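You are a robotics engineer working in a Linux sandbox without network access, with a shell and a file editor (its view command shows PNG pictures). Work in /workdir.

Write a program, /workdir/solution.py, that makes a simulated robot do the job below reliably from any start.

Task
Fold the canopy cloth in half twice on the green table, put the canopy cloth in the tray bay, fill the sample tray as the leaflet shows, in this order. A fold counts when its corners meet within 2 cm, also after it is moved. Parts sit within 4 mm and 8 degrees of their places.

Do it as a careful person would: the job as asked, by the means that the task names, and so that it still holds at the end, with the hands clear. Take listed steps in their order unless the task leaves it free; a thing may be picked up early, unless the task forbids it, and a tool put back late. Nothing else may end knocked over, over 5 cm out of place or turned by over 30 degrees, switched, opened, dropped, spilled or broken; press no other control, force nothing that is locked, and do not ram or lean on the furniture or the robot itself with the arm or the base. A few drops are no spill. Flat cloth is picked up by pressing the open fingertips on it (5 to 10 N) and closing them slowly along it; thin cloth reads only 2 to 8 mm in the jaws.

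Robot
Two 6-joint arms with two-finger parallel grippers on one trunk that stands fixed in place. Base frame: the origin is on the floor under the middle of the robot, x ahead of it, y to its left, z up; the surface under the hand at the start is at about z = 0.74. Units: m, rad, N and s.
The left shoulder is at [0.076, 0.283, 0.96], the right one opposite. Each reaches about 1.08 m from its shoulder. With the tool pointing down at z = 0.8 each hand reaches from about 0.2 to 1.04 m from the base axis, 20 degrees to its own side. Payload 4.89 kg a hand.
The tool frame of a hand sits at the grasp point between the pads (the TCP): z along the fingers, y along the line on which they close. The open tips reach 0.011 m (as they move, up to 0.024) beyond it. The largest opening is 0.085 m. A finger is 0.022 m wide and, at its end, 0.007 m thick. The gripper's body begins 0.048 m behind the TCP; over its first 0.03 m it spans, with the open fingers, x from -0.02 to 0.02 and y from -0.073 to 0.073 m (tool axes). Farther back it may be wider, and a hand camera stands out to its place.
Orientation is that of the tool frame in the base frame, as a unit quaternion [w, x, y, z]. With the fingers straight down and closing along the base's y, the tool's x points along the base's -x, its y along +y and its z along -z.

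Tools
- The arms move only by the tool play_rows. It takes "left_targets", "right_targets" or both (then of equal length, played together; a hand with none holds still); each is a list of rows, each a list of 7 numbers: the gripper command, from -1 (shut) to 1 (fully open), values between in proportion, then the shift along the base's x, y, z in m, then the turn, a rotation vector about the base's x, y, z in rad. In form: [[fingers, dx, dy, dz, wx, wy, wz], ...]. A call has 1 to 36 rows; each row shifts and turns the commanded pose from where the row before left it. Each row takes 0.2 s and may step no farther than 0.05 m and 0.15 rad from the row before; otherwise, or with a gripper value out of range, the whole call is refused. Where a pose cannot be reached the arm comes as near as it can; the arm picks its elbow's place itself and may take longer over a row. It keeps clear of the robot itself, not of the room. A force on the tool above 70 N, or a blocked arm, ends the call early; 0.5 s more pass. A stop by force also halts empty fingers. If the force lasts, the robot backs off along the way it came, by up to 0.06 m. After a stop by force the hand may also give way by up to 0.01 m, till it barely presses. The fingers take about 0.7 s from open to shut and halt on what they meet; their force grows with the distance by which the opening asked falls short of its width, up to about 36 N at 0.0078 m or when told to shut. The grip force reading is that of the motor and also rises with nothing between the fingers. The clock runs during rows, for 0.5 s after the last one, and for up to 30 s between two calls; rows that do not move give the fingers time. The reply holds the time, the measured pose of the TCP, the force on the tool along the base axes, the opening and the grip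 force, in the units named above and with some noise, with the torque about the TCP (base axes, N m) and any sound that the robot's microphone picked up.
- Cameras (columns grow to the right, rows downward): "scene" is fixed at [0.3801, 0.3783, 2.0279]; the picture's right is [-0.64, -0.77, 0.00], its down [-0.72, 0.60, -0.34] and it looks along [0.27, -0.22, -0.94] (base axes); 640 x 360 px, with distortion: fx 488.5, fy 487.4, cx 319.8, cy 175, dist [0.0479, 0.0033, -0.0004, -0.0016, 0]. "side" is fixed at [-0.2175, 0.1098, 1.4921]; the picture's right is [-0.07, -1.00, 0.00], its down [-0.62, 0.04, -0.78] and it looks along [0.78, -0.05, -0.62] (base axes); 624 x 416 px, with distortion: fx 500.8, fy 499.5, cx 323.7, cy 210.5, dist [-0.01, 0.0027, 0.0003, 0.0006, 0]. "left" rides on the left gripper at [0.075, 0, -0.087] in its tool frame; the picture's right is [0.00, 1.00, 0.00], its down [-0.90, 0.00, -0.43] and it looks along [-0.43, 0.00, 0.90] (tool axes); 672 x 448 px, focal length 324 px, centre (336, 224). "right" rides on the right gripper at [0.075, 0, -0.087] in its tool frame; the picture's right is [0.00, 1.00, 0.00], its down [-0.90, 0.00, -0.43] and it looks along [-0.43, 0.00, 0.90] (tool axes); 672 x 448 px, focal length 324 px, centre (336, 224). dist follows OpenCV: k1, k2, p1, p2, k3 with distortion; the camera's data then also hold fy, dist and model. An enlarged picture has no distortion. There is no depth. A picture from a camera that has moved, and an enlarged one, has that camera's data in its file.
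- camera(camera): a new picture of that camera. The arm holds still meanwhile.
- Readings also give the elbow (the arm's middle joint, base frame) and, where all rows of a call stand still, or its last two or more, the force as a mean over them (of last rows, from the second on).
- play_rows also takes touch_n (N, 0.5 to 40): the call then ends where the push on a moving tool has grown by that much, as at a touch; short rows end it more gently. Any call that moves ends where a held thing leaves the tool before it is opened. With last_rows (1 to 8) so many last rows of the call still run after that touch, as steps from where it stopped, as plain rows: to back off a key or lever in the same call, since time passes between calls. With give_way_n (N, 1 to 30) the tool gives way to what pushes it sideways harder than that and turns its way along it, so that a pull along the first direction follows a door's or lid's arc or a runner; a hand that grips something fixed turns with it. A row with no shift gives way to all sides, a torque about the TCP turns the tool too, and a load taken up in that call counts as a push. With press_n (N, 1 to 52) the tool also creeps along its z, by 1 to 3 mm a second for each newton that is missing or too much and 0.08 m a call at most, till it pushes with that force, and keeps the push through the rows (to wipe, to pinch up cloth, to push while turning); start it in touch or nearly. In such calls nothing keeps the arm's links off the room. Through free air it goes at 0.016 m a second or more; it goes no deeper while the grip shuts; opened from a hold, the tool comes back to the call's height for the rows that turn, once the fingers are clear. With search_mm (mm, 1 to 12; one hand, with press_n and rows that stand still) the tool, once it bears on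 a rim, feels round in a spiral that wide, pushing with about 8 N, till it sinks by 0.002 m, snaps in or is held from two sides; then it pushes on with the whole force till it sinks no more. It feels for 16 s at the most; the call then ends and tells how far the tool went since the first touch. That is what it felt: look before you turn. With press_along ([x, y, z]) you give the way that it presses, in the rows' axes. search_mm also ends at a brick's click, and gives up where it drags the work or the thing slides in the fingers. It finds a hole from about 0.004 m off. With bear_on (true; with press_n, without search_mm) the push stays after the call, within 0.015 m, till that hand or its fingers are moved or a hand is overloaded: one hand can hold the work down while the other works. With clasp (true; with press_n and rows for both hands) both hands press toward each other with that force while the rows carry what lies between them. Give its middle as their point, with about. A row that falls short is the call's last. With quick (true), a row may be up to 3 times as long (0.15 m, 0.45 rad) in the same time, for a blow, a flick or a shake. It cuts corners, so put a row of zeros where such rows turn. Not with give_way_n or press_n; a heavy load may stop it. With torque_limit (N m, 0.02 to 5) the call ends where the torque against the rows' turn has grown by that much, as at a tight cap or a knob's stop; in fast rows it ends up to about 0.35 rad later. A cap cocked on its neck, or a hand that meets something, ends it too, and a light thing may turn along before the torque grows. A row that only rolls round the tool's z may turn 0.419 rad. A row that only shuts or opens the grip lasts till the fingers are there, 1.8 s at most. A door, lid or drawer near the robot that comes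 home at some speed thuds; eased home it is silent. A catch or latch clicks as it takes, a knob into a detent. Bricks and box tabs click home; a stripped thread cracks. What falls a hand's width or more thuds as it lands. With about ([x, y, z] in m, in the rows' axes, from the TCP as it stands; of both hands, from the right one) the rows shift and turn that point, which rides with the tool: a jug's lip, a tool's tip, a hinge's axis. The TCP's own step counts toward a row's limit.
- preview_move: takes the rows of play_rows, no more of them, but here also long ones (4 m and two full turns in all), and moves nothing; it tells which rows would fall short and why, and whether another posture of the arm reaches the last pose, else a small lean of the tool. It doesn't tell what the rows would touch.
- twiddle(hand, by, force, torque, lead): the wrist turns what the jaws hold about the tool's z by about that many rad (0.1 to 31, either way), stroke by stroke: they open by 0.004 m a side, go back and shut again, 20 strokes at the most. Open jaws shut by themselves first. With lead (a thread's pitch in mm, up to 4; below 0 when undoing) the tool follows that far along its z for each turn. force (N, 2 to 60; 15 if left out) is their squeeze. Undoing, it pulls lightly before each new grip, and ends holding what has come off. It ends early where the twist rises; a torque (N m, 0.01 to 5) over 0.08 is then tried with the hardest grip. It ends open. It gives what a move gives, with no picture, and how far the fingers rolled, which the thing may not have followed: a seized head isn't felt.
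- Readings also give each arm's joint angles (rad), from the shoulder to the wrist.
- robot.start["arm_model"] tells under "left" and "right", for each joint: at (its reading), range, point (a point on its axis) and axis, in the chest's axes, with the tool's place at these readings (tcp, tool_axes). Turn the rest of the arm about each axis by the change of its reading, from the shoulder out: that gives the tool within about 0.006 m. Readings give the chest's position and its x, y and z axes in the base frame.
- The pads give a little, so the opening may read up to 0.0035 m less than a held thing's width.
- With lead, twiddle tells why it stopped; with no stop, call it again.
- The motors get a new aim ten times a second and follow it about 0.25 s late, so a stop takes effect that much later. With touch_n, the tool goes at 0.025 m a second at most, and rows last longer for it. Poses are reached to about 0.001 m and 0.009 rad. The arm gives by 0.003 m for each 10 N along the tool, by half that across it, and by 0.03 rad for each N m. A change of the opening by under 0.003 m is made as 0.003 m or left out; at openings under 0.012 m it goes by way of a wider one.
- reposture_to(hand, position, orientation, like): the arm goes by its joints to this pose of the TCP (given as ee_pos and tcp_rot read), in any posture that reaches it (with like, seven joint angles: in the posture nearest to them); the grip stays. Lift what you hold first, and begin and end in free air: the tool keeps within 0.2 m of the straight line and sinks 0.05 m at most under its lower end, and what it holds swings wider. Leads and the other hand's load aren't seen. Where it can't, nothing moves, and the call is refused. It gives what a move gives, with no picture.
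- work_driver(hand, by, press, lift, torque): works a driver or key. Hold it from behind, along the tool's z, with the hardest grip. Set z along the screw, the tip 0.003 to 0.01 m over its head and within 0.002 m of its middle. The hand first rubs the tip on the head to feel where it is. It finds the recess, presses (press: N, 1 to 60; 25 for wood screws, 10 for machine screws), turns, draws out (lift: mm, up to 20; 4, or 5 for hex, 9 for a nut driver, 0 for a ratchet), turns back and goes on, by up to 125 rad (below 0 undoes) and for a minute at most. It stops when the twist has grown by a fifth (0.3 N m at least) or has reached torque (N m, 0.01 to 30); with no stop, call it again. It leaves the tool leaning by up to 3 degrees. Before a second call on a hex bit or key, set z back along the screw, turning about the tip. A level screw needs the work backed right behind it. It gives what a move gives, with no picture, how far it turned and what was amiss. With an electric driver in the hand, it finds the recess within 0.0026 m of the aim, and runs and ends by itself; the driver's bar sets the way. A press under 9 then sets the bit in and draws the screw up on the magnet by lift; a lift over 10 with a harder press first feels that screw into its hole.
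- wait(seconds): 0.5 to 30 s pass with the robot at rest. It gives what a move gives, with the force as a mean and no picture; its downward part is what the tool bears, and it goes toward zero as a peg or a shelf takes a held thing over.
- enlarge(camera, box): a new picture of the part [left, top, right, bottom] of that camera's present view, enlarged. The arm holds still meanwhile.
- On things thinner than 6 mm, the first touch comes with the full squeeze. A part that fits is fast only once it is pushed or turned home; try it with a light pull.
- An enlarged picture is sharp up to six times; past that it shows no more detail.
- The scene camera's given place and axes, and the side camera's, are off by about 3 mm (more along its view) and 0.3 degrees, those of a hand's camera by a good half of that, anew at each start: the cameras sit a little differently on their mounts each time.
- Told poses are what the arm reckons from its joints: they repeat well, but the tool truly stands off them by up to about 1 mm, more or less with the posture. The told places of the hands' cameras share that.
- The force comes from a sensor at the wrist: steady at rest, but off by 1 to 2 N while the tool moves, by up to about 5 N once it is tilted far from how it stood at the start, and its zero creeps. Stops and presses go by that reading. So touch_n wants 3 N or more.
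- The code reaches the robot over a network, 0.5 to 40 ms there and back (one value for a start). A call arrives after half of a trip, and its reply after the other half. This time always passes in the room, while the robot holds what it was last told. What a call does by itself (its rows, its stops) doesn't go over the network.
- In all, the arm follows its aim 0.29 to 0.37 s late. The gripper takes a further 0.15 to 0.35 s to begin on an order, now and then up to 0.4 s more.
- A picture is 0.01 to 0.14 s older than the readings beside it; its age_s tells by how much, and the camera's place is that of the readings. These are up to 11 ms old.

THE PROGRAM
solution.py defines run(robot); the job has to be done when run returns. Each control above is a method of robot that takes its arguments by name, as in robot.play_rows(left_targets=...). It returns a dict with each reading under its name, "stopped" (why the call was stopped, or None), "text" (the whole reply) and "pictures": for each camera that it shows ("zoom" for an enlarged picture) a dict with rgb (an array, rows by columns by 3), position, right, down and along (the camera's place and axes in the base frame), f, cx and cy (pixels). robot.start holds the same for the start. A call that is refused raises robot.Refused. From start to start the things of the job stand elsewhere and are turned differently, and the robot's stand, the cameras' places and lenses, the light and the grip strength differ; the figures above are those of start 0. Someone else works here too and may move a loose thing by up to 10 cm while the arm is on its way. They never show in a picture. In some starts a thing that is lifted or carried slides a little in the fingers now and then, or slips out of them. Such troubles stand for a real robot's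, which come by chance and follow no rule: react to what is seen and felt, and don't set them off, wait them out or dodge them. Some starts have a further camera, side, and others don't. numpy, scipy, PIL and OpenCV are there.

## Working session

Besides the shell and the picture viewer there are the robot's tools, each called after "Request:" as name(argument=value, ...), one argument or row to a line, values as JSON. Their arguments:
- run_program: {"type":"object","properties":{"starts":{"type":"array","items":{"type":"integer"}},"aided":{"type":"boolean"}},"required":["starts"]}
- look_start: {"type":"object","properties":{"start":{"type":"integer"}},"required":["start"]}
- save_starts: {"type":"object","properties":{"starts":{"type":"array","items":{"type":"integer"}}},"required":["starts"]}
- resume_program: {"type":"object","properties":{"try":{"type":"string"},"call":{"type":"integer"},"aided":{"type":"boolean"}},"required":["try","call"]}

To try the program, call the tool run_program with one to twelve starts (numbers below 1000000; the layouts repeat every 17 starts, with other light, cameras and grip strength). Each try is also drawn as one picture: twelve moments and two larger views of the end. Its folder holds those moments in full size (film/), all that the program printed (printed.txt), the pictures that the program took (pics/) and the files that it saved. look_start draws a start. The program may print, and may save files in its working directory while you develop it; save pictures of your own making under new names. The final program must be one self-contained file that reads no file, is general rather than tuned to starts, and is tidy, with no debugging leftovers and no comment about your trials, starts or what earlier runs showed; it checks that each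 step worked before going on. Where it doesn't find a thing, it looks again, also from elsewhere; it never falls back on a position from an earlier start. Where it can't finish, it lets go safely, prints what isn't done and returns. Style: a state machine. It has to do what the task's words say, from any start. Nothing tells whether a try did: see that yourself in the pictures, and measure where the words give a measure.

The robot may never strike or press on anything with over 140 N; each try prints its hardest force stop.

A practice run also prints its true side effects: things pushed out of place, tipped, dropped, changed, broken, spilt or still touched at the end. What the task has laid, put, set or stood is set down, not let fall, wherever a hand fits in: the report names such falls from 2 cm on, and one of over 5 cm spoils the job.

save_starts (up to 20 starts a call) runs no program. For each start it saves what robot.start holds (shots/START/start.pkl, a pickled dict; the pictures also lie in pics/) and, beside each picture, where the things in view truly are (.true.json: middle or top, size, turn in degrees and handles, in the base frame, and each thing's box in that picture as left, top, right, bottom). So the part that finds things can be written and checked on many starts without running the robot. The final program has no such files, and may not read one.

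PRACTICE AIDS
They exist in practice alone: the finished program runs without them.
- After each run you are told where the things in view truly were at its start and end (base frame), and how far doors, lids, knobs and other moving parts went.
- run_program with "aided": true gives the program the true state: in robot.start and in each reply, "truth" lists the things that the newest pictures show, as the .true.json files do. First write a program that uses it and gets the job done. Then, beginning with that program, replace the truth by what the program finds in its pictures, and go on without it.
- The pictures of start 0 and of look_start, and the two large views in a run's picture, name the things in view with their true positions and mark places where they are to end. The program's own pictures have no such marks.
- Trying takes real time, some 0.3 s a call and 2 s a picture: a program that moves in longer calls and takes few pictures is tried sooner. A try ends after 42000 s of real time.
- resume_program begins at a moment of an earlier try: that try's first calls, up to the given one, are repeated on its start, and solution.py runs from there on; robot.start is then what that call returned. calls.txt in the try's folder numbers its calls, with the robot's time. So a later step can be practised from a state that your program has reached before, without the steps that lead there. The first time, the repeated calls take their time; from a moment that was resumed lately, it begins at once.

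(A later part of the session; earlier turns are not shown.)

```bash
cd /workdir && sed -n 1,330p src/d_cloth.py
```

```text
# ---------------------------------------------------------------- handling the cloth

PINCH = 0.036
DOWN = [0.0, 0.0, -1.0]


class Pinch:
    """A hand's pose on the cloth, which finger stays still (+1, -1 or 0 for neither) and its yaw for laying."""

    def __init__(self, pose, steady=0.0, lay_yaw=None):
        self.pose, self.steady, self.lay_yaw = pose, steady, lay_yaw


class ClothHands:
    """The ways in which the hands take, move and lay the cloth."""

    def __init__(self, rig, tray):
        self.rig, self.tray = rig, tray

    def right_edge(self):
        """How far toward the tray the cloth is laid."""
        return min(self.tray.place([-TRAY[0] / 2, y])[0] for y in (-TRAY[1] / 2, TRAY[1] / 2)) - 0.03

    def level(self, hand, xy, yaw, opening=PINCH, shift=0.0, splay=0.0):
        """The pose with both fingertips down at xy, from which the hand can shift along its jaws, or None."""
        rig = self.rig
        way = toward(yaw) * np.sign(np.cos(yaw - rig.bearing(hand, at(xy, 0))))
        lean = splay * toward(yaw)
        for spot in (xy + shift * left_of(toward(yaw)), xy):
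            pose = rig.tipped(hand, at(spot, 0.004), yaw, lean, way, opening, most=0.85 - norm(lean))
            if pose is None:
                return None
            lean = pose.lean
        pose = pose.moved(at(unit(lean) * min(norm(lean), 0.3) * 0.012, 0.009 * np.sin(norm(lean)) - 0.004))
        return pose if rig.room(hand, pose, opening) > 0.002 else None

    def hover(self, hand, pose, height):
        """The pose over the given one, leaning more if the reach asks for it."""
        tip = pose.p + finger_length(0.0) * pose.axes[:, 2] + height * UP
        return self.rig.tipped(hand, tip, pose.yaw, pose.lean) or pose.backed(height)

    def touch_down(self, poses):
        """Lowers each hand from just over its pose till it touches."""
        for hand, pose in poses.items():
            self.rig.go(hand, pose.moved(-0.008 * UP), touch_n=4)

    def work_jaws(self, grips, start, end, force):
        """Shuts or opens the fingers slowly while they press on the cloth."""
        rig = self.rig
        openings = [start, *np.linspace(start, end, 1 + round(abs(end - start) / 0.0065)), end, end]
        for hand, grip in grips.items():
            steady = grip.steady * left_of(toward(rig.pose(hand).yaw))
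            rig.play({hand: [rig.row(hand, at(steady * (before - after) / 2, 0), jaws=after)
                             for before, after in zip(openings, openings[1:])]}, press_n=force, press_along=DOWN)
            rig.jaws[hand] = end

    def approach(self, grips, opening=PINCH):
        self.rig.move({hand: [self.hover(hand, grip.pose, 0.14)] for hand, grip in grips.items()},
                      jaws={hand: opening for hand in grips})

    def come_down(self, poses):
        self.rig.move({hand: [pose.moved(0.04 * UP), pose.moved(0.014 * UP)] for hand, pose in poses.items()})
        self.touch_down(poses)

    def hold_down(self, hand):
        self.rig.play({hand: [self.rig.row(hand)] * 3}, press_n=8, press_along=DOWN, bear_on=True)

    def pinch(self, grips, force=7):
        """Pinches the cloth up from over it and lifts it a little; unless all hands hold it, they let go again."""
        rig = self.rig
        self.come_down({hand: grip.pose for hand, grip in grips.items()})
        self.work_jaws(grips, rig.jaws[next(iter(grips))], 0.0, force)
        rig.move({hand: [rig.pose(hand).moved(0.02 * UP)] for hand in grips}, speed=0.1)
        held = self.holding(grips)
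        if len(held) < len(grips):
            self.unpinch(held)
            self.leave(grips)
        return len(held) == len(grips)

    def holding(self, grips):
        return {hand: grip for hand, grip in grips.items() if self.rig.width(hand) > 0.0006}

    def unpinch(self, grips):
        """Sets the pinched cloth down and smooths each pinch out again, while the other hand holds it."""
        rig = self.rig
        for hand in grips:
            self.touch_down({hand: rig.pose(hand).moved(-rig.tip(hand)[2] * UP)})
        for hand, grip in grips.items():
            self.work_jaws({hand: grip}, 0.0, PINCH + 0.01, 4)
            outward = -grip.steady * left_of(toward(rig.pose(hand).yaw))
            if len(grips) > 1 and outward[0] * OUTWARD[hand] > 0.9:
                rig.go(hand, rig.pose(hand).moved(at(0.032 * outward, 0)), speed=0.04, press_n=3, press_along=DOWN)
                if hand == "left":
                    self.hold_down(hand)

    def leave(self, hands):
        rig = self.rig
        if any(rig.jaws[hand] < 0.018 for hand in hands):
            rig.set_jaws({hand: max(rig.jaws[hand], PINCH) for hand in hands})
        rig.move({hand: [self.hover(hand, rig.pose(hand), height) for height in (0.03, 0.12)] for hand in hands})

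    def slide(self, hand, sheet, opening, track):
        """Presses the open fingertips on the cloth's middle and takes it along a track of (xy, turn), if it can."""
        rig = self.rig
        track = [(sheet.middle, 0.0)] + track
        yaws = rig.bearing(hand, at(track[-1][0], 0)) - track[-1][1] / 2 + np.radians(np.arange(-75, 76, 15))

        def footing(k):
            soles = sheet.middle + np.outer([-1, 1], left_of(toward(yaws[k]))) * (opening / 2 + 0.003)
            return min(sheet.grid.read(sheet.depth, soles).min(), 0.025) - 0.001 * abs(k - 5)

        for k in sorted(range(len(yaws)), key=footing, reverse=True):
            poses = [self.level(hand, xy, yaws[k] + turn, opening) for xy, turn in track]
            if all(poses):
                break
        else:
            return False
        rig.go(hand, self.hover(hand, poses[0], 0.1), poses[0].moved(0.03 * UP), jaws=opening)
        rig.go(hand, poses[0].moved(-0.008 * UP), touch_n=3)
        lift = (rig.pose(hand).p - poses[0].p)[2]
        rig.go(hand, *[pose.moved(lift * UP) for pose in poses[1:]], speed=0.07, turn=0.6, press_n=3, press_along=DOWN)
        rig.go(hand, self.hover(hand, rig.pose(hand), 0.1))
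        return True

    def iron(self, corner, along, aside):
        """One hand holds an edge down while the other strokes it out to its corner, if they can."""
        rig = self.rig
        holder, stroker = HANDS if along @ [1.0, 0.3] < 0 else HANDS[::-1]
        poses = []
        for hand, distance in ((holder, 0.245), (stroker, 0.085), (stroker, -0.004)):
            tip = at(corner + distance * along + 0.014 * aside, 0.003)
            pose = rig.tipped(hand, tip, rig.bearing(hand, tip), (-0.2 * OUTWARD[hand], 0.0), most=0.7)
            if pose is None or rig.room(hand, pose) < 0.002:
                return False
            poses.append(pose)
        hold, first, last = poses
        if rig.apart({holder: hold, stroker: first}) < 0.13:
            return False
        lowest = max(first, last, key=lambda pose: norm(pose.lean))
        first, last = (lowest.placed(at(pose.p, lowest.p[2])) for pose in (first, last))
        self.approach({holder: Pinch(hold), stroker: Pinch(first)}, 0.0)
        self.come_down({holder: hold, stroker: first})
        self.hold_down(holder)
        rig.go(stroker, last.placed(at(last.p, rig.pose(stroker).p[2])), speed=0.05, press_n=3, press_along=DOWN)
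        rig.move({hand: [self.hover(hand, rig.pose(hand), height) for height in (0.03, 0.1)] for hand in HANDS})
        return True


class Spreader(ClothHands):
    """Opens the cloth out: both hands take the two likeliest corners, draw it taut and lay it."""

    FAR_EDGE = -0.03
    YAWS = ((90, 270), (180,))

    def __init__(self, rig, tray):
        super().__init__(rig, tray)
        self.known = []
        self.taken = []
        self.laid = False
        self.slid = None
        self.slides = 0
        self.misses = 0

    def advance(self, sheet):
        """One step toward a flat cloth; gives the place where the cloth then lies."""
        self._recall(sheet)
        pairs = self._pairs(sheet)
        for merit, a, b in pairs:
            if merit < pairs[0][0] - (0.15, 0.5, 9.0)[min(self.slides, 2)]:
                break
            grips = self._grips(sheet, a, b)
            if grips:
                return self._take(grips, dict(zip(HANDS, (a, b))))
        if pairs and self.slides < 2 and self._arrange(sheet, *pairs[0][1:]):
            return self.rig.tip("left")[:2]
        for tip in sorted(sheet.tips(), key=lambda t: -self._worth(t) - 3 * norm(t.xy - sheet.middle)):
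            grip = self._grip("left", sheet, tip, 0.0)
            if grip:
                return self._take({"left": grip}, {"left": tip})
        return None

    def _recall(self, sheet):
        """Brings what is known of the corners up to date: what trails behind a lay is nearly always one."""
        if self.slid:
            follow = self.slid[0].carried_to(sheet, self.slid[1])
            self.known = [(follow(xy), value) for xy, value in self.known]
            self.taken = [follow(xy) for xy in self.taken]
        if self.laid:
            free = [tip.xy for tip in sheet.tips() if all(norm(tip.xy - xy) > 0.09 for xy in self.taken)]
            if free:
                tail = max(free, key=lambda xy: min(norm(xy - held) for held in self.taken))
                depth = self.FAR_EDGE - tail[1]
                self.known += [(xy, 0.85 if xy is tail else 0.3 + 0.45 * ((self.FAR_EDGE - xy[1]) / depth) ** 4)
                               for xy in free if xy is tail or xy[1] < self.FAR_EDGE - 0.6 * depth]
        self.slid, self.laid = None, False

    def _worth(self, tip):
        """How likely the tip is one of the cloth's own corners."""
        near = [(norm(xy - tip.xy), value) for xy, value in self.known if norm(xy - tip.xy) < 0.045]
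        prior = min(near)[1] if near else np.interp(tip.angle, [0.9, 1.7, 2.3], [0.4, 0.15, 0.0])
        return float(max(prior, np.interp(tip.likeness, [0.4, 0.8], [0, 1]))) + 0.15 * tip.likeness

    def _pairs(self, sheet):
        """(merit, left tip, right tip), the best first."""
        found = []
        tips = sheet.tips()
        for a in tips:
            for b in tips:
                line = b.xy - a.xy
                if norm(line) < 0.13 or unit(left_of(line)) @ (sheet.middle - a.xy) > 0.015:
                    continue
                merit = self._worth(a) + self._worth(b) + 3 * min(norm(line), 0.26) - 0.06 * abs(heading(line))
                merit -= 0.7 * (norm(line) > 0.305)
                if self.taken and all(min(norm(tip.xy - xy) for xy in self.taken) < 0.05 for tip in (a, b)):
                    merit -= 0.1 if sheet.area > 0.8 * SIDE ** 2 else 0.9
                found.append((merit, a, b))
        return sorted(found, key=lambda pair: -pair[0])

    def _lay_spot(self, hand, yaw):
        """Where the hand lays its corner down when it stands at this yaw."""
        slant = abs(np.sin(yaw))
        x = self.right_edge() - np.interp(slant, [0.0, 0.7, 1.0], [0.013, 0.035, 0.07])
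        y = self.FAR_EDGE - np.interp(slant, [0.0, 0.7, 1.0], [0.032, 0.028, 0.012])
        return np.array([x - 0.19 * (hand == "left"), y])

    def _lay_yaws(self, hand):
        """Jaws along the held edge leave it smoothest; they turn from there only as the reach asks for it."""
        for yaws in self.YAWS:
            good = [yaw for yaw in np.radians(yaws) if self.level(hand, self._lay_spot(hand, yaw), yaw)]
            if good:
                return good
        return []

    def _grip(self, hand, sheet, tip, slant):
        """The pinch nearest to the tip that has both fingertips on the cloth, or None."""
        spots = Grid(tip.xy - 0.06, tip.xy + 0.06, 0.002).points()[..., :2].reshape(-1, 2)
        turn = slant + wrap(heading(tip.inward) - heading([-OUTWARD[hand], -1.0]) - slant)
        options = []
        for lay_yaw in self._lay_yaws(hand):
            for skew in np.radians([0, -15, 15, -30, 30, -45, 45]):
                yaw = lay_yaw + turn + skew
                soles = turned([(u, side * (PINCH / 2 + v)) for u in (-0.006, 0.006) for v in (0.0015, 0.0055)
                                for side in (-1, 1)], yaw)
                good = spots[sheet.grid.read(sheet.depth, spots[:, None] + soles).min(1) >= 0.0035 + 0.004 * self.misses]
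                roll = wrap(lay_yaw - self.rig.bearing(hand, at(self._lay_spot(hand, lay_yaw), 0))) + turn + skew
                if len(good) and abs(roll) < Rig.ROLL:
                    xy = good[np.linalg.norm(good - tip.xy, axis=1).argmin()]
                    cost = norm(xy - tip.xy) + 0.02 * abs(skew) * tip.likeness + 0.002 * abs(roll)
                    options.append((cost, xy, yaw, lay_yaw))
        for _, xy, yaw, lay_yaw in sorted(options, key=lambda option: option[0]):
            steady = np.sign((xy - tip.xy) @ left_of(toward(yaw)))
            pose = self.level(hand, xy, yaw, shift=steady * PINCH / 2)
            if pose and xy[1] > FRONT + 0.02:
                return Pinch(pose, steady, lay_yaw)
        return None

    def _grips(self, sheet, a, b):
        slant = heading(b.xy - a.xy)
        if abs(slant) > 1.1:
            return None
        grips = {hand: self._grip(hand, sheet, tip, slant) for hand, tip in zip(HANDS, (a, b))}
        return grips if all(grips.values()) else None

    def _arrange(self, sheet, a, b):
        """Slides the cloth so that these tips lie where the hands can take them."""
        outline, edge = sheet.outline[::5] - sheet.middle, self.right_edge()

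        def excess(turn):
            return turned(outline, turn)[:, 0].max() - turned(b.xy - sheet.middle, turn)[0]

        square = -heading(b.xy - a.xy)
        turn = min(square - np.radians([0, 15, 30]), key=lambda t: excess(t) + 0.03 * abs(t - square))
        ends = turned([a.xy - sheet.middle, b.xy - sheet.middle], turn)
        goal = np.array([edge - min(max(excess(turn) - 0.02, 0), 0.02) - ends[1, 0],
                         min(self.FAR_EDGE - ends[:, 1].max(), -0.1)])
        track = []
        for share in np.linspace(0, 1, 9)[1:]:
            xy = sheet.middle + min(2 * share, 1) * (goal - sheet.middle)
            if share < 1:
                xy -= np.maximum(xy + turned(outline, share * turn).max(0) - [edge + 0.02, 0.07], 0)
            track.append((xy, share * (turn + np.clip(0.3 * turn, -0.4, 0.4) * sheet.area / SIDE ** 2)))
        if not self.slide("left", sheet, 0.075, track):
            return False
        self.slid, self.slides = (sheet, turn), self.slides + 1
        return True

    def _carry(self, grips, span, way, **options):
        """Takes the hands, span apart, along a way of (y from where they lay the cloth, z); gives those that hold."""
        rig = self.rig
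        spots = {hand: self._lay_spot(hand, grip.lay_yaw) for hand, grip in grips.items()}
        if len(grips) > 1:
            spots["left"][0] = spots["right"][0] - span
        paths = {}
        for hand, grip in grips.items():
            end = self.level(hand, spots[hand] + [0.0, way[-1][0]], grip.lay_yaw, shift=-grip.steady * 0.056)
            leans = [end.lean if end and z < 0.038 else (0.0, 0.0) for _, z in way]
            paths[hand] = [rig.tipped(hand, at(spots[hand] + [0.0, y], z), grip.lay_yaw, lean) or rig.pose(hand)
                           for (y, z), lean in zip(way, leans)]
        if not rig.move(paths, **options):
            rig.move({hand: path[-1:] for hand, path in paths.items()}, **options)
        return self.holding(grips)

    def _take(self, grips, tips):
        """Lifts the cloth by these tips, draws it taut and lays it out behind them."""
        rig = self.rig
        values = {hand: min(self._worth(tip), 1.0) for hand, tip in tips.items()}
        self.approach(grips)
        if not self.pinch(grips):
            self.misses = (self.misses + 1) % 3
            return np.mean([tip.xy for tip in tips.values()], 0) - [0.0, 0.08]
        span = max(norm(rig.tip("left") - rig.tip("right")) - 0.01, 0.13)
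        rig.move({hand: [self.hover(hand, rig.pose(hand), 0.14)] for hand in grips})
        both = len(self._carry(grips, span, [(-0.12, 0.32), (-0.22, 0.32)])) > 1
        if both:
            rig.go("left", rig.pose("left").moved([span - 0.38, 0, 0]), touch_n=4)
            span = rig.tip("right")[0] - rig.tip("left")[0] - 0.003
        short = both * float(np.interp(span, [0.26, 0.32], [0.0, 0.06]))
        if both and min(values.values()) > 0.5 and span < 0.275:
            way = [(-0.34, 0.31), (-0.335, 0.13), (-0.28, 0.06), (-0.15, 0.04)]
        else:
            way = [(-0.26, 0.29 - short), (-0.21, 0.22 - short), (-0.06 - short, 0.06)]
        held = self._carry(grips, span, way + [(0.008 - short, 0.036), (-short, 0.018)], speed=0.14)
        spots = {hand: rig.tip(hand)[:2] + [0.03 * OUTWARD[hand], 0.02] for hand in held}
        self.unpinch(held)
        self.leave(grips)
        self.slides, self.misses, self.laid = 0, 0, bool(held)
        self.known = [(xy, 0.9 * values[hand]) for hand, xy in spots.items()]
        self.taken = list(spots.values()) or [tip.xy for tip in tips.values()]
```

```bash
cd /workdir && sed -n 331,524p src/d_cloth.py
```

```text
        return np.array([self.right_edge() - 0.15, -0.16])


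class Folder(ClothHands):
    """Folds the cloth in half by lifting it at its middle line with both hands and laying it down on one side."""

    INSET = 0.016
    SPLAY = 0.24
    YAWS = {"left": 0.0, "right": np.pi}

    def grips(self, sheet, opening):
        """Pinches just inside the middles of the left and right edges, or None."""
        corners = sheet.corners()
        middles = {"left": (corners[3] + corners[0]) / 2, "right": (corners[1] + corners[2]) / 2}
        line = middles["right"] - middles["left"]
        splay = self.SPLAY * (norm(line) < 0.2)
        poses = {hand: self.level(hand, xy - self.INSET * OUTWARD[hand] * unit(line), heading(line) + self.YAWS[hand],
                                  opening, splay=splay) for hand, xy in middles.items()}
        if abs(heading(line)) > 0.4 or not all(poses.values()):
            return None
        return {hand: Pinch(pose) for hand, pose in poses.items()}

    def fold(self, sheet, opening, force):
        """False if the cloth was not lifted."""
        rig, grips = self.rig, self.grips(sheet, opening)
        width = sheet.sides()[[0, 2]].mean()
        right = self.right_edge() - self.INSET
        xs = {"left": right - width + 2 * self.INSET + 0.003, "right": right}
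        paths = {hand: self._lay_poses(hand, x, self.SPLAY * (width < 0.2)) for hand, x in xs.items()}
        if not grips or not all(paths.values()):
            return False
        self.approach(grips, opening)
        for hand, grip in grips.items():
            view = rig.view(hand)
            if not sheet.unmoved(view):
                return False
            grip.pose = self._centred(grip.pose, sheet, view)
        if not self.pinch(grips, force):
            return False
        rig.move({hand: [self.hover(hand, rig.pose(hand), 0.155), path[0]] for hand, path in paths.items()}, speed=0.12)
        rig.move({hand: path[1:-1] for hand, path in paths.items()}, speed=0.09)
        rig.set_jaws({hand: 0.025 for hand in grips})
        rig.move({hand: [path[-1], self.hover(hand, path[-1], 0.1)] for hand, path in paths.items()}, speed=0.12)
        return True

    def _lay_poses(self, hand, x, splay):
        """The hand's way along -y, tipping the ridge over as far as reach and room allow, or None."""
        rig, yaw = self.rig, self.YAWS[hand]
        way = [(-0.08, 0.17, 0.2), (-0.1, 0.135, 0.3), (-0.22, 0.03, 0.7), (-0.27, 0.008, 0.8), (-0.305, 0.04, 0.8)]
        for most in np.arange(0.8, 0.05, -0.05):
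            poses = [rig.tipped(hand, [x, y, z], yaw, splay * toward(yaw) + [0.0, min(lean, most)], most=0.55)
                     for y, z, lean in way]
            if all(pose and rig.room(hand, pose, 0.025) > 0.002 for pose in poses):
                return poses
        return None

    def _centred(self, pose, sheet, view):
        """The pose shifted along its jaws onto the cloth's middle line, which runs just beside a stripe."""
        way, spot = left_of(toward(pose.yaw)), (pose.p + finger_length(PINCH) * pose.axes[:, 2])[:2]
        beside = np.sign(sheet.stripe_offset(sheet.corners().mean(0), way, 0.05)) * np.ptp(STRIPE_INSETS) / 2
        shift = Sheet(view, spot, 0.1, self.tray).stripe_offset(spot + beside * way, way)
        return pose.moved(at(np.clip(shift, -0.01, 0.01) * way, 0))

    def swing(self, sheet, turn, goal):
        """Slides the folded cloth to where it has room, turns it there till it is square to the table, and on to goal."""
        corners = sheet.corners()
        turn -= heading(corners[1] + corners[2] - corners[0] - corners[3])
        off = sheet.middle - corners.mean(0)
        reach = np.linalg.norm(corners - sheet.middle, axis=1).max()
        pivot = np.array([min(goal[0], self.right_edge() + 0.02 - reach), max(goal[1], FRONT + reach)])
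        track = [(pivot, share * turn) for share in np.linspace(0, 1, 5)] if abs(turn) > 0.4 else []
        return self.slide("left", sheet, 0.075, track + [(goal + turned(off, turn), turn)])


class Scooper(ClothHands):
    """Takes all layers of the folded cloth by an end that stands out over the table's front."""

    OVERHANG = 0.022
    GAP = 0.003
    TO_CORNER = 0.02
    FLAT = 1.3

    @staticmethod
    def _resting(tip, yaw, lean, opening):
        """The pose with the jaws one over the other and the lower fingertip at tip."""
        pose = Pose(tip, yaw, lean)
        lower = pose.axes[:, 1] * -np.sign(pose.axes[2, 1])
        return pose.moved(-finger_length(opening) * pose.axes[:, 2] - opening / 2 * lower)

    def _work_upper_jaw(self, hand, tip, yaw, lean, openings):
        """Takes the jaws through these openings while the lower fingertip stays at tip."""
        rig = self.rig
        steps = [rig.pose(hand).p] + [self._resting(tip, yaw, lean, opening).p for opening in openings]
        rig.jaws[hand] = openings[-1]
        rig.play({hand: [rig.row(hand, b - a, jaws=opening) for a, b, opening in zip(steps, steps[1:], openings)]
                  + [rig.row(hand)] * 2})

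    def scoop(self, hand, x, front, yaw):
        """Sweeps the drooping layers up with the lower finger and shuts the jaws; False if they hold nothing."""
        rig, y = self.rig, front - self.GAP
        way = [(0.06, 0.1, 0.8), (0.065, 0.0, 1.15), (0.04, -0.04, self.FLAT), (0.0, -0.04, self.FLAT),
               (0.0, -0.022, self.FLAT), (0.007, -0.003, self.FLAT), (0.0, -0.003, self.FLAT)]
        poses = [self._resting([x, y - back, z], yaw, (0.0, lean), JAW_MAX) for back, z, lean in way]
        rig.make_way(hand, poses[0], JAW_MAX)
        rig.go(hand, *poses[1:3])
        rig.go(hand, poses[3], speed=0.08)
        rig.go(hand, *poses[4:], speed=0.03)
        self._work_upper_jaw(hand, [x, y - 0.001, -0.001], yaw, (0.0, self.FLAT), np.linspace(JAW_MAX, 0.0, 9)[1:])
        if rig.width(hand) > 0.001:
            return True
        rig.set_jaws({hand: JAW_MAX})
        rig.go(hand, *poses[1::-1])
        return False

    def let_go(self, hand):
        """Opens the jaws a little and draws the lower finger out from under the cloth."""
        rig = self.rig
        pose = rig.pose(hand)
        self._work_upper_jaw(hand, rig.tip(hand), pose.yaw, pose.lean, [0.008, 0.016])
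        out = rig.pose(hand).moved(at(-0.03 * unit(pose.lean), 0.0))
        rig.go(hand, *[self.hover(hand, out, height) for height in (0.022, 0.1)], speed=0.1)

    def fold_place(self):
        """The x at which the left hand reaches farthest over the table's front."""
        root = self.rig.frame.from_base(self.rig.arms["left"].root)
        return float(np.clip(root[0] + 0.255, -0.2, self.right_edge() - 0.075))

    def fold(self, sheet, front, length):
        """Turns the strip's near half over onto its far half; False if it was not lifted."""
        rig, hand, yaw = self.rig, "left", np.pi
        corners = sheet.corners()
        x = corners[:2, 0].mean() + 0.003
        held = length - (corners[2:, 1].mean() - front) - self.GAP
        if not self.scoop(hand, x, front, yaw):
            return False
        to_corner, radius = np.array([corners[1, 0] - x - 0.003, held]), length / 2 - held
        end = Frame([corners[2, 0], front + 0.008 + length / 2, 0.0], 0.0)

        def over(back, z, lean):
            tip = end.to_base([-to_corner[0], -back, z])
            return self._resting(tip, yaw + end.yaw, turned([0.0, lean], end.yaw), 0.0)

        def arc(degrees, slack):
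            angle = np.radians(degrees)
            back, z = (radius - slack) * toward(angle) + [length / 2, 0.0]
            return over(back, z, np.clip(np.pi / 2 - angle - 0.3 * (degrees < 60), -most, 0.85))

        most = next((lean for lean in np.arange(0.9, 0.3, -0.05) if rig.reaches(hand, over(held, 0.011, -lean - 0.04))), 0.3)
        rig.go(hand, arc(14, 0.0), speed=0.08)
        rig.go(hand, *[arc(degrees, 0.004) for degrees in (25, 45, 70, 90)], speed=0.1)
        end = strip_end(rig.view(hand), end)
        rig.go(hand, *[arc(degrees, 0.007) for degrees in (110, 130, 150)], speed=0.08)
        rig.go(hand, over(held, 0.011, -most), speed=0.05)
        self.let_go(hand)
        return True

    def carrier(self):
        """The hand that reaches the bay with the least stretch."""
        return min(HANDS, key=lambda hand: self.rig.posture(hand, Pose(self.tray.place(BAY, 0.1), 0.0, (0.0, 0.5))).stretch)

    def _lay_poses(self, hand, yaw, x, near, length):
        """The way on which the hanging packet is laid with its held end at near, as flat as there is room for."""
        rig, turn = self.rig, self.tray.frame.yaw
        for last in np.arange(0.9, 0.45, -0.05):
            way = [(0.115, length + 0.07, 0.5), (0.11, length + 0.005, 0.5), (0.04, 0.055, (0.5 + last) / 2), (0.0, 0.018, last)]
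            poses = [rig.tipped(hand, self.tray.place([x, near + y], z), yaw + turn, turned([0.0, lean], turn))
                     for y, z, lean in way]
            if all(poses) and min(rig.room(hand, pose, 0.018, ["tray"]) for pose in poses) > 0.008:
                return poses
        return None

    def stow(self, sheet, front, depth):
        """Lays the packet in the bay; False if it was not lifted."""
        rig, hand, yaw = self.rig, self.carrier(), np.pi
        corners = sheet.corners()
        x, y = corners[:, 0].mean() - self.TO_CORNER, front - self.GAP
        held = depth - (corners[2:, 1].mean() - y)
        lift = [rig.tipped(hand, [x, y + on, z], yaw, (0.0, lean)) for on, z, lean in ((0.015, 0.05, 1.2), (0.08, 0.19, 0.5))]
        lay = self._lay_poses(hand, yaw, BAY[0] - self.TO_CORNER, BAY[1] - depth / 2 + held + 0.005, depth - held)
        if not lay or not all(lift) or not self.scoop(hand, x, front, yaw):
            return False
        if rig.go(hand, *lift, lay[0], speed=0.12) and rig.go(hand, *lay[1:], speed=0.06):
            self.let_go(hand)
        else:
            self.leave([hand])
        return True

    def pat(self, spot):
        """Presses the packet in the bay flat at one place."""
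        rig, hand = self.rig, self.carrier()
        pose = rig.tipped(hand, at(spot, FLOOR + 0.004), self.tray.frame.yaw + np.pi / 2)
        rig.go(hand, self.hover(hand, pose, 0.06), pose.moved(0.02 * UP), jaws=0.0)
        rig.go(hand, pose.moved(-0.004 * UP), touch_n=5)
        rig.go(hand, self.hover(hand, pose, 0.06))
```

```bash
cd /workdir && cat src/g_job.py src/dbg.py src/x_res.py src/x_parts.py
```

```text
# ---------------------------------------------------------------- the job

class Job:
    """The state machine: each state does one step, checks it and returns the next state."""

    OVERVIEW = (121, 0, 551, 287)

    def __init__(self, robot):
        self.rig = Rig(robot)
        self.tray = Tray()
        self.spreader = Spreader(self.rig, self.tray)
        self.folder = Folder(self.rig, self.tray)
        self.scooper = Scooper(self.rig, self.tray)
        self.filler = Filler(self.rig, self.tray)
        self.part = self.move = None
        self.sheet = None
        self.cloth_place = np.array([-0.06, -0.13])
        self.smoothed, self.tray_seen = False, True
        self.tries = collections.Counter()
        self.undone = []

    def run(self):
        state = self.find_work_place
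        while state:
            state = state()

    def spent(self, step, most):
        """Counts a try at this step; True once there have been too many."""
        self.tries[step] += 1
        return self.tries[step] > most

    def give_up(self, reason):
        self.undone.append(reason)
        return self.finish

    # -- the work place

    def find_work_place(self):
        rig = self.rig
        views = [View(rig.robot.start["pictures"]["scene"], rig.frame)]
        frame = find_table(views)
        if frame is None:
            rig.move({hand: [rig.pose(hand).moved(0.15 * UP)] for hand in HANDS})
            frame = find_table([rig.view(camera) for camera in rig.robot.start["pictures"]])
        if frame is None:
            self.undone.append("the green table was not found")
            return None
        rig.frame = frame
        rig.blocks["table"] = Block((0, 0), TABLE, 0.0)
        rig.blocks["parts"] = Block((0.475, 0.0), (0.26, 0.66), 0.08)
        rig.move({hand: [rig.pose(hand).moved(max(0.32 - rig.pose(hand).p[2], 0) * UP)] for hand in HANDS})
        return self.find_tray

    def find_tray(self):
        rig = self.rig
        for target in ((0.1, -0.08), (0.25, -0.12), (-0.1, -0.1)):
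            rig.make_way("left", rig.facing("left", at(target, 0), 0.62, np.pi / 2), JAW_MAX)
            error = table_error(rig.view("left"))
            if error:
                rig.frame = Frame(rig.frame.to_base(error.origin), rig.frame.yaw + error.yaw)
            view = rig.view("left")
            leaflet = Leaflet.search(view)
            if leaflet and self.tray.search(view):
                rig.blocks["leaflet"] = leaflet
                return self.calibrate
        return self.give_up("the sample tray and its leaflet were not found")

    def calibrate(self):
        """Finds how each hand's camera sits on its mount, from pictures of the sockets from several sides."""
        rig = self.rig
        for hand in HANDS:
            target, views = self.tray.place([0.0, -0.085], PLATE), []
            for turn, distance in ((-1.2, 0.42), (-1.2, 0.24), (0.0, 0.24), (1.2, 0.24)):
                rig.make_way(hand, rig.facing(hand, target, distance, rig.bearing(hand, target) + turn), JAW_MAX)
                views.append(rig.view(hand))
            rig.mounts[hand] = self.tray.calibrate(views)
        rig.blocks["tray"] = self.tray.block()
        return self.inspect_flat

    # -- the cloth

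    def see_cloth(self, distance=0.6, hand="left"):
        """Looks at the cloth from over it, from elsewhere if need be; False if it is not found."""
        rig = self.rig
        places = [self.cloth_place, (-0.05, -0.15), (0.2, -0.1), (-0.3, -0.1)]
        for _ in range(6):
            if not places:
                break
            place = places.pop(0)
            rig.make_way(hand, rig.facing(hand, at(place, 0), distance, np.pi / 2), JAW_MAX)
            self.sheet = Sheet(rig.view(hand, self.OVERVIEW), place, 0.28, self.tray)
            if self.sheet.found:
                self.cloth_place = self.sheet.middle
                if self.sheet.whole or norm(self.sheet.middle - place) < 0.01 and distance >= 0.6:
                    return True
                places.insert(0, self.sheet.middle)
            distance = 0.6
        return self.sheet.found

    def inspect_flat(self):
        if not self.see_cloth():
            return self.give_up("the cloth was not found")
        if self.sheet.area < 0.84 * SIDE ** 2:
            return self.spread
        if self.sheet.flaws().max() > 0.008 and not self.smoothed:
            return self.smooth
        allowed = 0.012 + 0.0015 * self.tries["near miss"]
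        if self.sheet.flaws().max() <= allowed and self.folder.grips(self.sheet, PINCH):
            return self.fold_once
        self.tries["near miss"] += self.spreader.laid
        return self.spread

    def spread(self):
        place = None if self.spent("spread", 15) else self.spreader.advance(self.sheet)
        if place is None:
            return self.give_up("the cloth could not be spread out")
        self.smoothed = not self.spreader.laid
        self.cloth_place = place
        return self.inspect_flat

    def smooth(self):
        corners, sides, flaws = self.sheet.corners(), self.sheet.sides(), self.sheet.flaws()
        for k in np.nonzero(flaws > 0.008)[0]:
            edges = [unit(corners[j % 4] - corners[k]) for j in (k + 1, k - 1)]
            for length, (along, aside) in zip(sides[[k, k - 1]], (edges, edges[::-1])):
                if length <= max(SIDE - 0.007, sides[[k, k - 1]].min()):
                    self.spreader.iron(corners[k], along, aside)
        self.smoothed = True
        return self.inspect_flat

    def fold_once(self):
        if self.spent("fold", 6):
            return self.give_up("the cloth could not be folded")
        self.smoothed = False
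        if not self.folder.fold(self.sheet, PINCH, 7):
            return self.inspect_flat
        self.cloth_place = np.array([self.folder.right_edge() - 0.14, -0.21])
        return self.turn_strip

    def turn_strip(self):
        rig = self.rig
        x = self.scooper.fold_place()
        rig.make_way("left", rig.facing("left", [x / 2, -0.255, 0.0], 0.35, np.pi / 2), JAW_MAX)
        view = rig.view("left")
        self.front, self.front2 = front_edge(view, x), front_edge(view, 0.0)
        if not self.see_cloth(0.45) or self.sheet.area > 0.6 * SIDE ** 2:
            return self.inspect_flat
        self.depth = self.sheet.sides()[[0, 2]].mean()
        self.cloth_place = np.array([x, self.front - Scooper.OVERHANG + self.depth / 2])
        self.folder.swing(self.sheet, -np.pi / 2, self.cloth_place)
        return self.fold_again

    def fold_again(self):
        if not self.see_cloth(0.5) or not self.scooper.fold(self.sheet, self.front, self.depth):
            return self.inspect_flat
        self.cloth_place = np.array([self.cloth_place[0], -0.26])
        return self.turn_packet

    def turn_packet(self):
        if not self.see_cloth(0.35) or self.sheet.area > 0.35 * SIDE ** 2:
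            return self.inspect_flat
        self.depth = self.sheet.sides()[[1, 3]].mean()
        self.cloth_place = np.array([0.0, self.front2 - Scooper.OVERHANG + self.depth / 2])
        self.folder.swing(self.sheet, np.pi, self.cloth_place)
        return self.stow

    def stow(self):
        self.see_cloth(0.35)
        if not self.scooper.stow(self.sheet, self.front2, self.depth):
            return self.give_up("the cloth could not be put in the bay")
        self.cloth_place = self.tray.place(BAY)[:2]
        return self.inspect_bay

    def inspect_bay(self):
        self.see_cloth(0.35, self.scooper.carrier())
        return self.survey

    # -- the parts

    def survey(self):
        """Finds the loose parts; after the first time it looks over the tray and the rest of the table too."""
        rig, filler, again = self.rig, self.filler, self.spent("survey", 1)
        rig.make_way("right", rig.pose("right"))
        views = filler.survey([(0.45, 0.14), (0.45, -0.08), (0.45, -0.29)])
        if again:
            views += filler.survey([(0.2, -0.25), (0.2, -0.05), (-0.03, -0.17)])
            any(filler.see_tray(view, afresh=True) for view in views[3:])
        find_parts(filler.parts, views, self.tray, [rig.blocks["leaflet"]])
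        filler.note_places()
        return self.next_part

    def next_part(self):
        part = self.part = next((part for part in self.filler.parts if not part.seated), None)
        if part is None:
            return self.finish
        if self.spent(part.name, 10):
            return self.give_up(f"the {part.name} and the parts after it are not in the tray")
        if part.foot is None:
            return self.survey
        return self.examine_part if part.doubtful else self.sight_part

    def lose_track(self):
        self.part.doubtful = True
        return self.survey

    def sight_part(self):
        filler, part = self.filler, self.part
        self.move = filler.planner.move(part)
        for _ in range(2):
            seen_from = self.move
            if seen_from is None or not filler.sight(part, seen_from.start):
                return self.lose_track
            if filler.crowded(part) and not self.spent(f"crowded {part.name}", 1):
                return self.survey
            self.move = filler.planner.move(part)
            if self.move and abs(wrap(self.move.start.yaw - seen_from.start.yaw)) < 0.3:
                break
        return self.pick_part

    def examine_part(self):
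        filler, part, spot = self.filler, self.part, self.part.middle()
        if not filler.examine(part):
            part.not_at.append(spot)
            return self.lose_track
        part.doubtful = False
        if filler.is_home(part):
            return self.count_part
        self.move = filler.planner.move(part)
        return self.pick_part

    def pick_part(self):
        if self.move is None:
            return self.lose_track
        if self.filler.pick(self.part, self.move.start):
            return self.carry_part
        return self.release_part

    def carry_part(self):
        if self.filler.carry(self.part, self.move):
            return self.seat_part if self.move.seats else self.set_part_down
        if self.filler.holds(self.move.end) and not self.spent(f"stopped {self.part.name}", 2):
            return self.carry_part
        return self.release_part

    def release_part(self):
        self.filler.release(self.move.start)
        return self.lose_track

    def set_part_down(self):
        self.part.doubtful = not self.part.upright()
        self.filler.lower(self.move)
        self.filler.let_go(self.move.end)
        self.part.take_pose(self.move.goal)
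        return self.next_part if self.tray_seen else self.survey

    def seat_part(self):
        filler, part, move, before = self.filler, self.part, self.move, self.tray.frame
        part.foot = move.goal.foot + self.rig.pose("right").p - move.end.on(move.goal).p
        self.tray_seen = filler.see_tray(self.rig.view("right")) or self.spent(f"tray for {part.name}", 1)
        end = move.end._replace(yaw=move.end.yaw + wrap(self.tray.frame.yaw - before.yaw))
        self.move = move._replace(end=end, goal=filler.planner.home(part))
        if self.tray_seen and filler.insert(self.move):
            filler.let_go(end)
            return self.check_seat
        aside = filler.holds(end) and filler.planner.aside(part, self.move)
        self.move = aside or self.move
        return self.carry_part if aside else self.release_part

    def check_seat(self):
        filler, part = self.filler, self.part
        part.take_pose(self.move.goal)
        shown = filler.sight(part, self.move.end)
        filler.see_tray(filler.wide)
        if shown and filler.is_home(part):
            return self.count_part
        part.doubtful = True
        return self.next_part

    def count_part(self):
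        self.part.seated = True
        self.tray.open.discard(self.part.socket)
        self.filler.note_places()
        return self.next_part

    def finish(self):
        rig = self.rig
        rig.move({hand: [rig.rest(hand)] for hand in HANDS})
        for reason in self.undone:
            print("Not done:", reason)


def run(robot):
    Job(robot).run()

import pickle, os, traceback
np.set_printoptions(precision=3, suppress=True, linewidth=200)
def start_no():
    try: return int(os.getcwd().split('start')[-1].split('_')[0].split('/')[0])
    except ValueError: return 0
PlainRig = Rig
class Rig(PlainRig):
    def __init__(s, robot):
        PlainRig.__init__(s, robot); s.T = {}; s.n = 0; s.log = []; s.notes = open('notes.txt', 'w')
        for t in robot.start.get('truth') or []: s.T[t['name']] = t
        for h in HANDS: s.jaws[h] = s.width(h)
    def note(s, *a):
        print(s.n, round(s.last['time']), *a, file=s.notes, flush=True)
    def view(s, camera, box=None):
        v = PlainRig.view(s, camera, box)
        d = dict(v.__dict__); d['rgb'] = cv2.imencode('.png', v.rgb)[1]; d['free'] = cv2.imencode('.png', v.free)[1]
        T = {k: {a: (s.frame.from_base(b) if a in ('centre', 'top', 'own_corners') else b) for a, b in t.items()} for k, t in s.T.items()}
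        pickle.dump((d, T, s.frame.yaw, {h: (s.pose(h).p, s.pose(h).yaw, s.pose(h).lean, s.width(h)) for h in HANDS}), open('view_%03d_%s.pkl' % (s.n, camera), 'wb'))
        return v
    def call(s, c, **k):
        r = PlainRig.call(s, c, **k); s.n += 1
        for t in r.get('truth') or []: s.T[t['name']] = t
        if c == 'play_rows':
            s.note(' '.join('%s %s F%s w%.1f' % (h[0], (s.tip(h) * 1000).round(), s.force(h).round(), s.width(h) * 1000) for h in HANDS if h + '_targets' in k), [x for x in k if 'targets' not in x])
            for l in r['text'].split('\n'):
                if not l.startswith(('time', 'left_', 'right_', 'chest', 'left joints', 'right joints')) and 'as much as was asked' not in l: s.note('  !', l[:200])
        return r
    def corners(s):
        return s.frame.from_base(s.T['canopy cloth']['own_corners']) if 'canopy cloth' in s.T else None
    def cloth(s):
        if 'canopy cloth' not in s.T: return ''
        c = s.T['canopy cloth']; C = s.corners(); D = np.sort(np.linalg.norm(C[:, None] - C, axis=-1)[np.triu_indices(4, 1)])
        return '%s top%d pairs%s' % ((C * 1000).round().astype(int).tolist(), (c['top_z'] - .74) * 1000, (D[[0, 1, 5]] * 1000).round().astype(int).tolist())
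    def snap(s, sh, tag):
        s.note('SNAP', tag, s.cloth(), *(('area%.2f' % (sh.area / SIDE ** 2), 'sides', (sh.sides() * 1000).round(), 'flaws', (sh.flaws() * 1000).round()) if sh.found else ()))
        pickle.dump((sh.__dict__ | {'grid': sh.grid.__dict__, 'stripes': sh.stripes.astype(np.float16), 'depth': None}, s.corners()), open('snap_%03d_%s.pkl' % (s.n, tag), 'wb'))
PlainFolder = Folder
class Folder(PlainFolder):
    def _centred(s, pose, sheet, view):
        q = PlainFolder._centred(s, pose, sheet, view); s.rig.note('CENTRE', ((q.p - pose.p) * 1000).round(1), 'lean', q.lean, s.rig.cloth()); return q
    def pinch(s, grips, force):
        ok = PlainFolder.pinch(s, grips, force)
        for h in grips: s.rig.view(h)
        s.rig.note('PINCHED', s.rig.cloth()); return ok
    def _lay_poses(s, hand, x, yaw):
        r = PlainFolder._lay_poses(s, hand, x, yaw); s.rig.note('LAY', hand, r and r[3].lean); return r
PlainScooper = Scooper
class Scooper(PlainScooper):
    def spied(s, method, *a):
        rig = s.rig; play = rig.play; rig.note('FRONT', a[1:])
        def spy(rows, **k):
            ok = play(rows, **k); h = list(rows)[0]
            if rig.jaws[h] < 0.03 and len(rows) == 1: rig.view(h); rig.note('   ', rig.cloth())
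            return ok
        rig.play = spy
        try: return method(s, *a)
        finally: del rig.play
    def stow(s, *a): return s.spied(PlainScooper.stow, *a)
    def fold(s, *a): return s.spied(PlainScooper.fold, *a)
PlainFiller = Filler
import time
class Planner(Planner):
    def move(s, part):
        t = time.process_time(); m = super().move(part)
        s.rig.note('PLAN', part.name, '%.1fs' % (time.process_time() - t), *((np.array(m.start), np.array(m.end[:2]), 'seat' if m.seats else m.goal.foot, 'tilt%d' % np.degrees(m.goal.tilt())) if m else ('NONE',))); return m
    def way(s, part, move):
        t = time.process_time(); w = super().way(part, move)
        s.rig.note('WAY', '%.1fs' % (time.process_time() - t), len(w), (np.array([p.p for p in w[::max(1, len(w) // 7)]]) * 1000).round().astype(int).tolist()); return w
class Filler(PlainFiller):
    def truth(s, part):
        t = s.rig.T.get(part.name.replace(' ', ' sample '))
        return (s.rig.frame.from_base(t['centre']), np.radians(t['yaw']) - s.rig.frame.yaw, t['tilt']) if t else (np.zeros(3), 0, 0)
    def err(s, part):
        c, yaw, tilt = s.truth(part)
        if part.foot is None: return 'none'
        return '%s%s%s' % (((part.placed([0, 0, part.kind.height / 2]) - c) * 1000).round(1), '' if part.turn is None else ' turn%d' % np.degrees(wrap(part.turn - yaw, part.kind.period)), ' tilt%d/%d' % (np.degrees(part.tilt()), tilt) if tilt or part.tilt() else '')
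    def note_places(s):
        c = s.rig.blocks.get('cloth'); PlainFiller.note_places(s)
        if c: s.rig.blocks['cloth'] = c
    def sight(s, part, grip):
        ok = PlainFiller.sight(s, part, grip); s.rig.note('SIGHT', part.name, ok, '%.2f' % s.score, s.err(part), (part.foot * 1000).round()); return ok
    def examine(s, part):
        ok = PlainFiller.examine(s, part); s.rig.note('EXAMINE', part.name, ok, '%.2f' % s.score, s.err(part), (part.foot * 1000).round(), part.axes[:, 2]); return ok
    def pick(s, part, grip):
        ok = PlainFiller.pick(s, part, grip); s.rig.note('PICK', part.name, ok, 'w%.1f' % (s.rig.width('right') * 1000)); return ok
    def see_tray(s, *a, **k):
        ok = PlainFiller.see_tray(s, *a, **k); t = s.rig.T.get('sample tray', {'centre': np.zeros(3)})
        s.rig.note('TRAY', ok, (s.tray.frame.origin * 1000).round(1), round(np.degrees(s.tray.frame.yaw), 2), 'true', (s.rig.frame.from_base(t['centre']) * 1000).round(1)); return ok
    def insert(s, move):
        part = [p for p in s.parts if p.name == move.goal.name][0]
        s.rig.note('HELD', part.name, s.err(part))
        ok = PlainFiller.insert(s, move); s.rig.note('INSERT', part.name, ok, ((s.rig.pose('right').p - move.end.on(move.goal).p) * 1000).round(1)); return ok
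plain_end = strip_end
def strip_end(view, frame):
    f = plain_end(view, frame); print('END', ((f.origin - frame.origin) * 1000).round(), (f.origin * 1000).round(), round(f.yaw, 2)); return f
def run_no():
    try: return int(os.getcwd().split('/')[-1][:3])
    except ValueError: return 0
def resumed(robot):
    J = DJob(robot); rig = J.rig
    rig.call('camera', camera='scene'); t = rig.T['green table']; yaw = np.radians(t['yaw'])
    rig.frame = Frame(t['top'], wrap(yaw + np.pi * (np.array(t['top'][:2]) @ left_of(toward(yaw)) < 0)))
    t = rig.T['sample tray']; J.tray.frame = Frame(at(rig.frame.from_base(t['centre']), 0), wrap(np.radians(t['yaw']) - rig.frame.yaw, np.pi))
    rig.blocks.update({'table': Block((0, 0), TABLE, 0.0), 'parts': Block((0.475, 0.0), (0.26, 0.66), 0.08), 'tray': J.tray.block()})
    t = rig.T.get('leaflet'); rig.blocks['leaflet'] = Leaflet(Frame(at(rig.frame.from_base(t['centre']) - [0, 0.0965, 0], 0), np.radians(t['yaw']) - rig.frame.yaw)) if t else Leaflet(Frame([0.12, 0.095, 0], 0))
    J.cloth_place = rig.corners().mean(0)[:2] - [0, 0.05]
    return J
class DJob(Job):
    def see_cloth(s, *a):
        ok = Job.see_cloth(s, *a); s.rig.snap(s.sheet, s.before[:9] + '-' + s.now[:9])
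        if ok: s.hist.append('%.2f' % (s.sheet.area / SIDE ** 2) + ('/%d' % (s.sheet.flaws().max() * 1000) if s.sheet.area > .84 * SIDE ** 2 else ''))
        if s.now not in ('inspect_flat',) and s.rig.cloth(): s.hist.append(s.rig.cloth().split('pairs')[1].replace(' ', ''))
        return ok
    def run(s, state=None, stop=()):
        state = state or s.find_work_place; s.hist = []; s.now = ''
        try:
            while state and state.__name__ not in stop:
                s.before, s.now = s.now, state.__name__; s.rig.note('STATE', s.now, s.rig.mounts if s.before == 'calibrate' else '')
                if s.now not in ('inspect_flat', 'find_work_place', 'find_tray', 'calibrate', 'spread'): s.hist.append({'sight_part': '.', 'pick_part': 'p', 'seat_part': 'S', 'set_part_down': 'A', 'next_part': '', 'carry_part': '', 'check_seat': '', 'count_part': '|', 'examine_part': 'E', 'release_part': '!', 'lose_track': '?'}.get(s.now, ' ' + s.now + ' '))
                state = state()
                if s.now in ('turn_strip', 'turn_packet', 'fold_again') and state == s.inspect_flat: break
                if s.now == 'survey': s.rig.note('SURVEY', *[p.name + ' ' + s.filler.err(p) + ';' for p in s.filler.parts if not p.seated])
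                if s.now == 'spread': s.hist.append('s' if s.spreader.slid else 'P%d' % len(s.spreader.known) if s.spreader.laid else 'miss')
        except Exception: print(traceback.format_exc()[-900:])
        print(' '.join(''.join(h if len(h) < 2 and h != 's' else ' ' + h + ' ' for h in s.hist).split()))
def run(robot):
    DJob(robot).run()
def run(robot):
    J = resumed(robot); J.run(J.turn_strip)
def run(robot):
    J = DJob(robot); J.run(stop=('inspect_flat',))
    C = J.rig.frame.from_base(J.rig.T['canopy cloth']['corners'])[:, :2]
    J.rig.blocks['cloth'] = Block((C.min(0) + C.max(0)) / 2, np.ptp(C, axis=0) + 0.02, 0.04)
    init = Tints.__init__
    Tints.__init__ = lambda s, view, tray, things=(): init(s, view, tray, list(things) + [J.rig.blocks['cloth']])
    practise(J)
    J.run(J.survey)
def practise(J): pass
```

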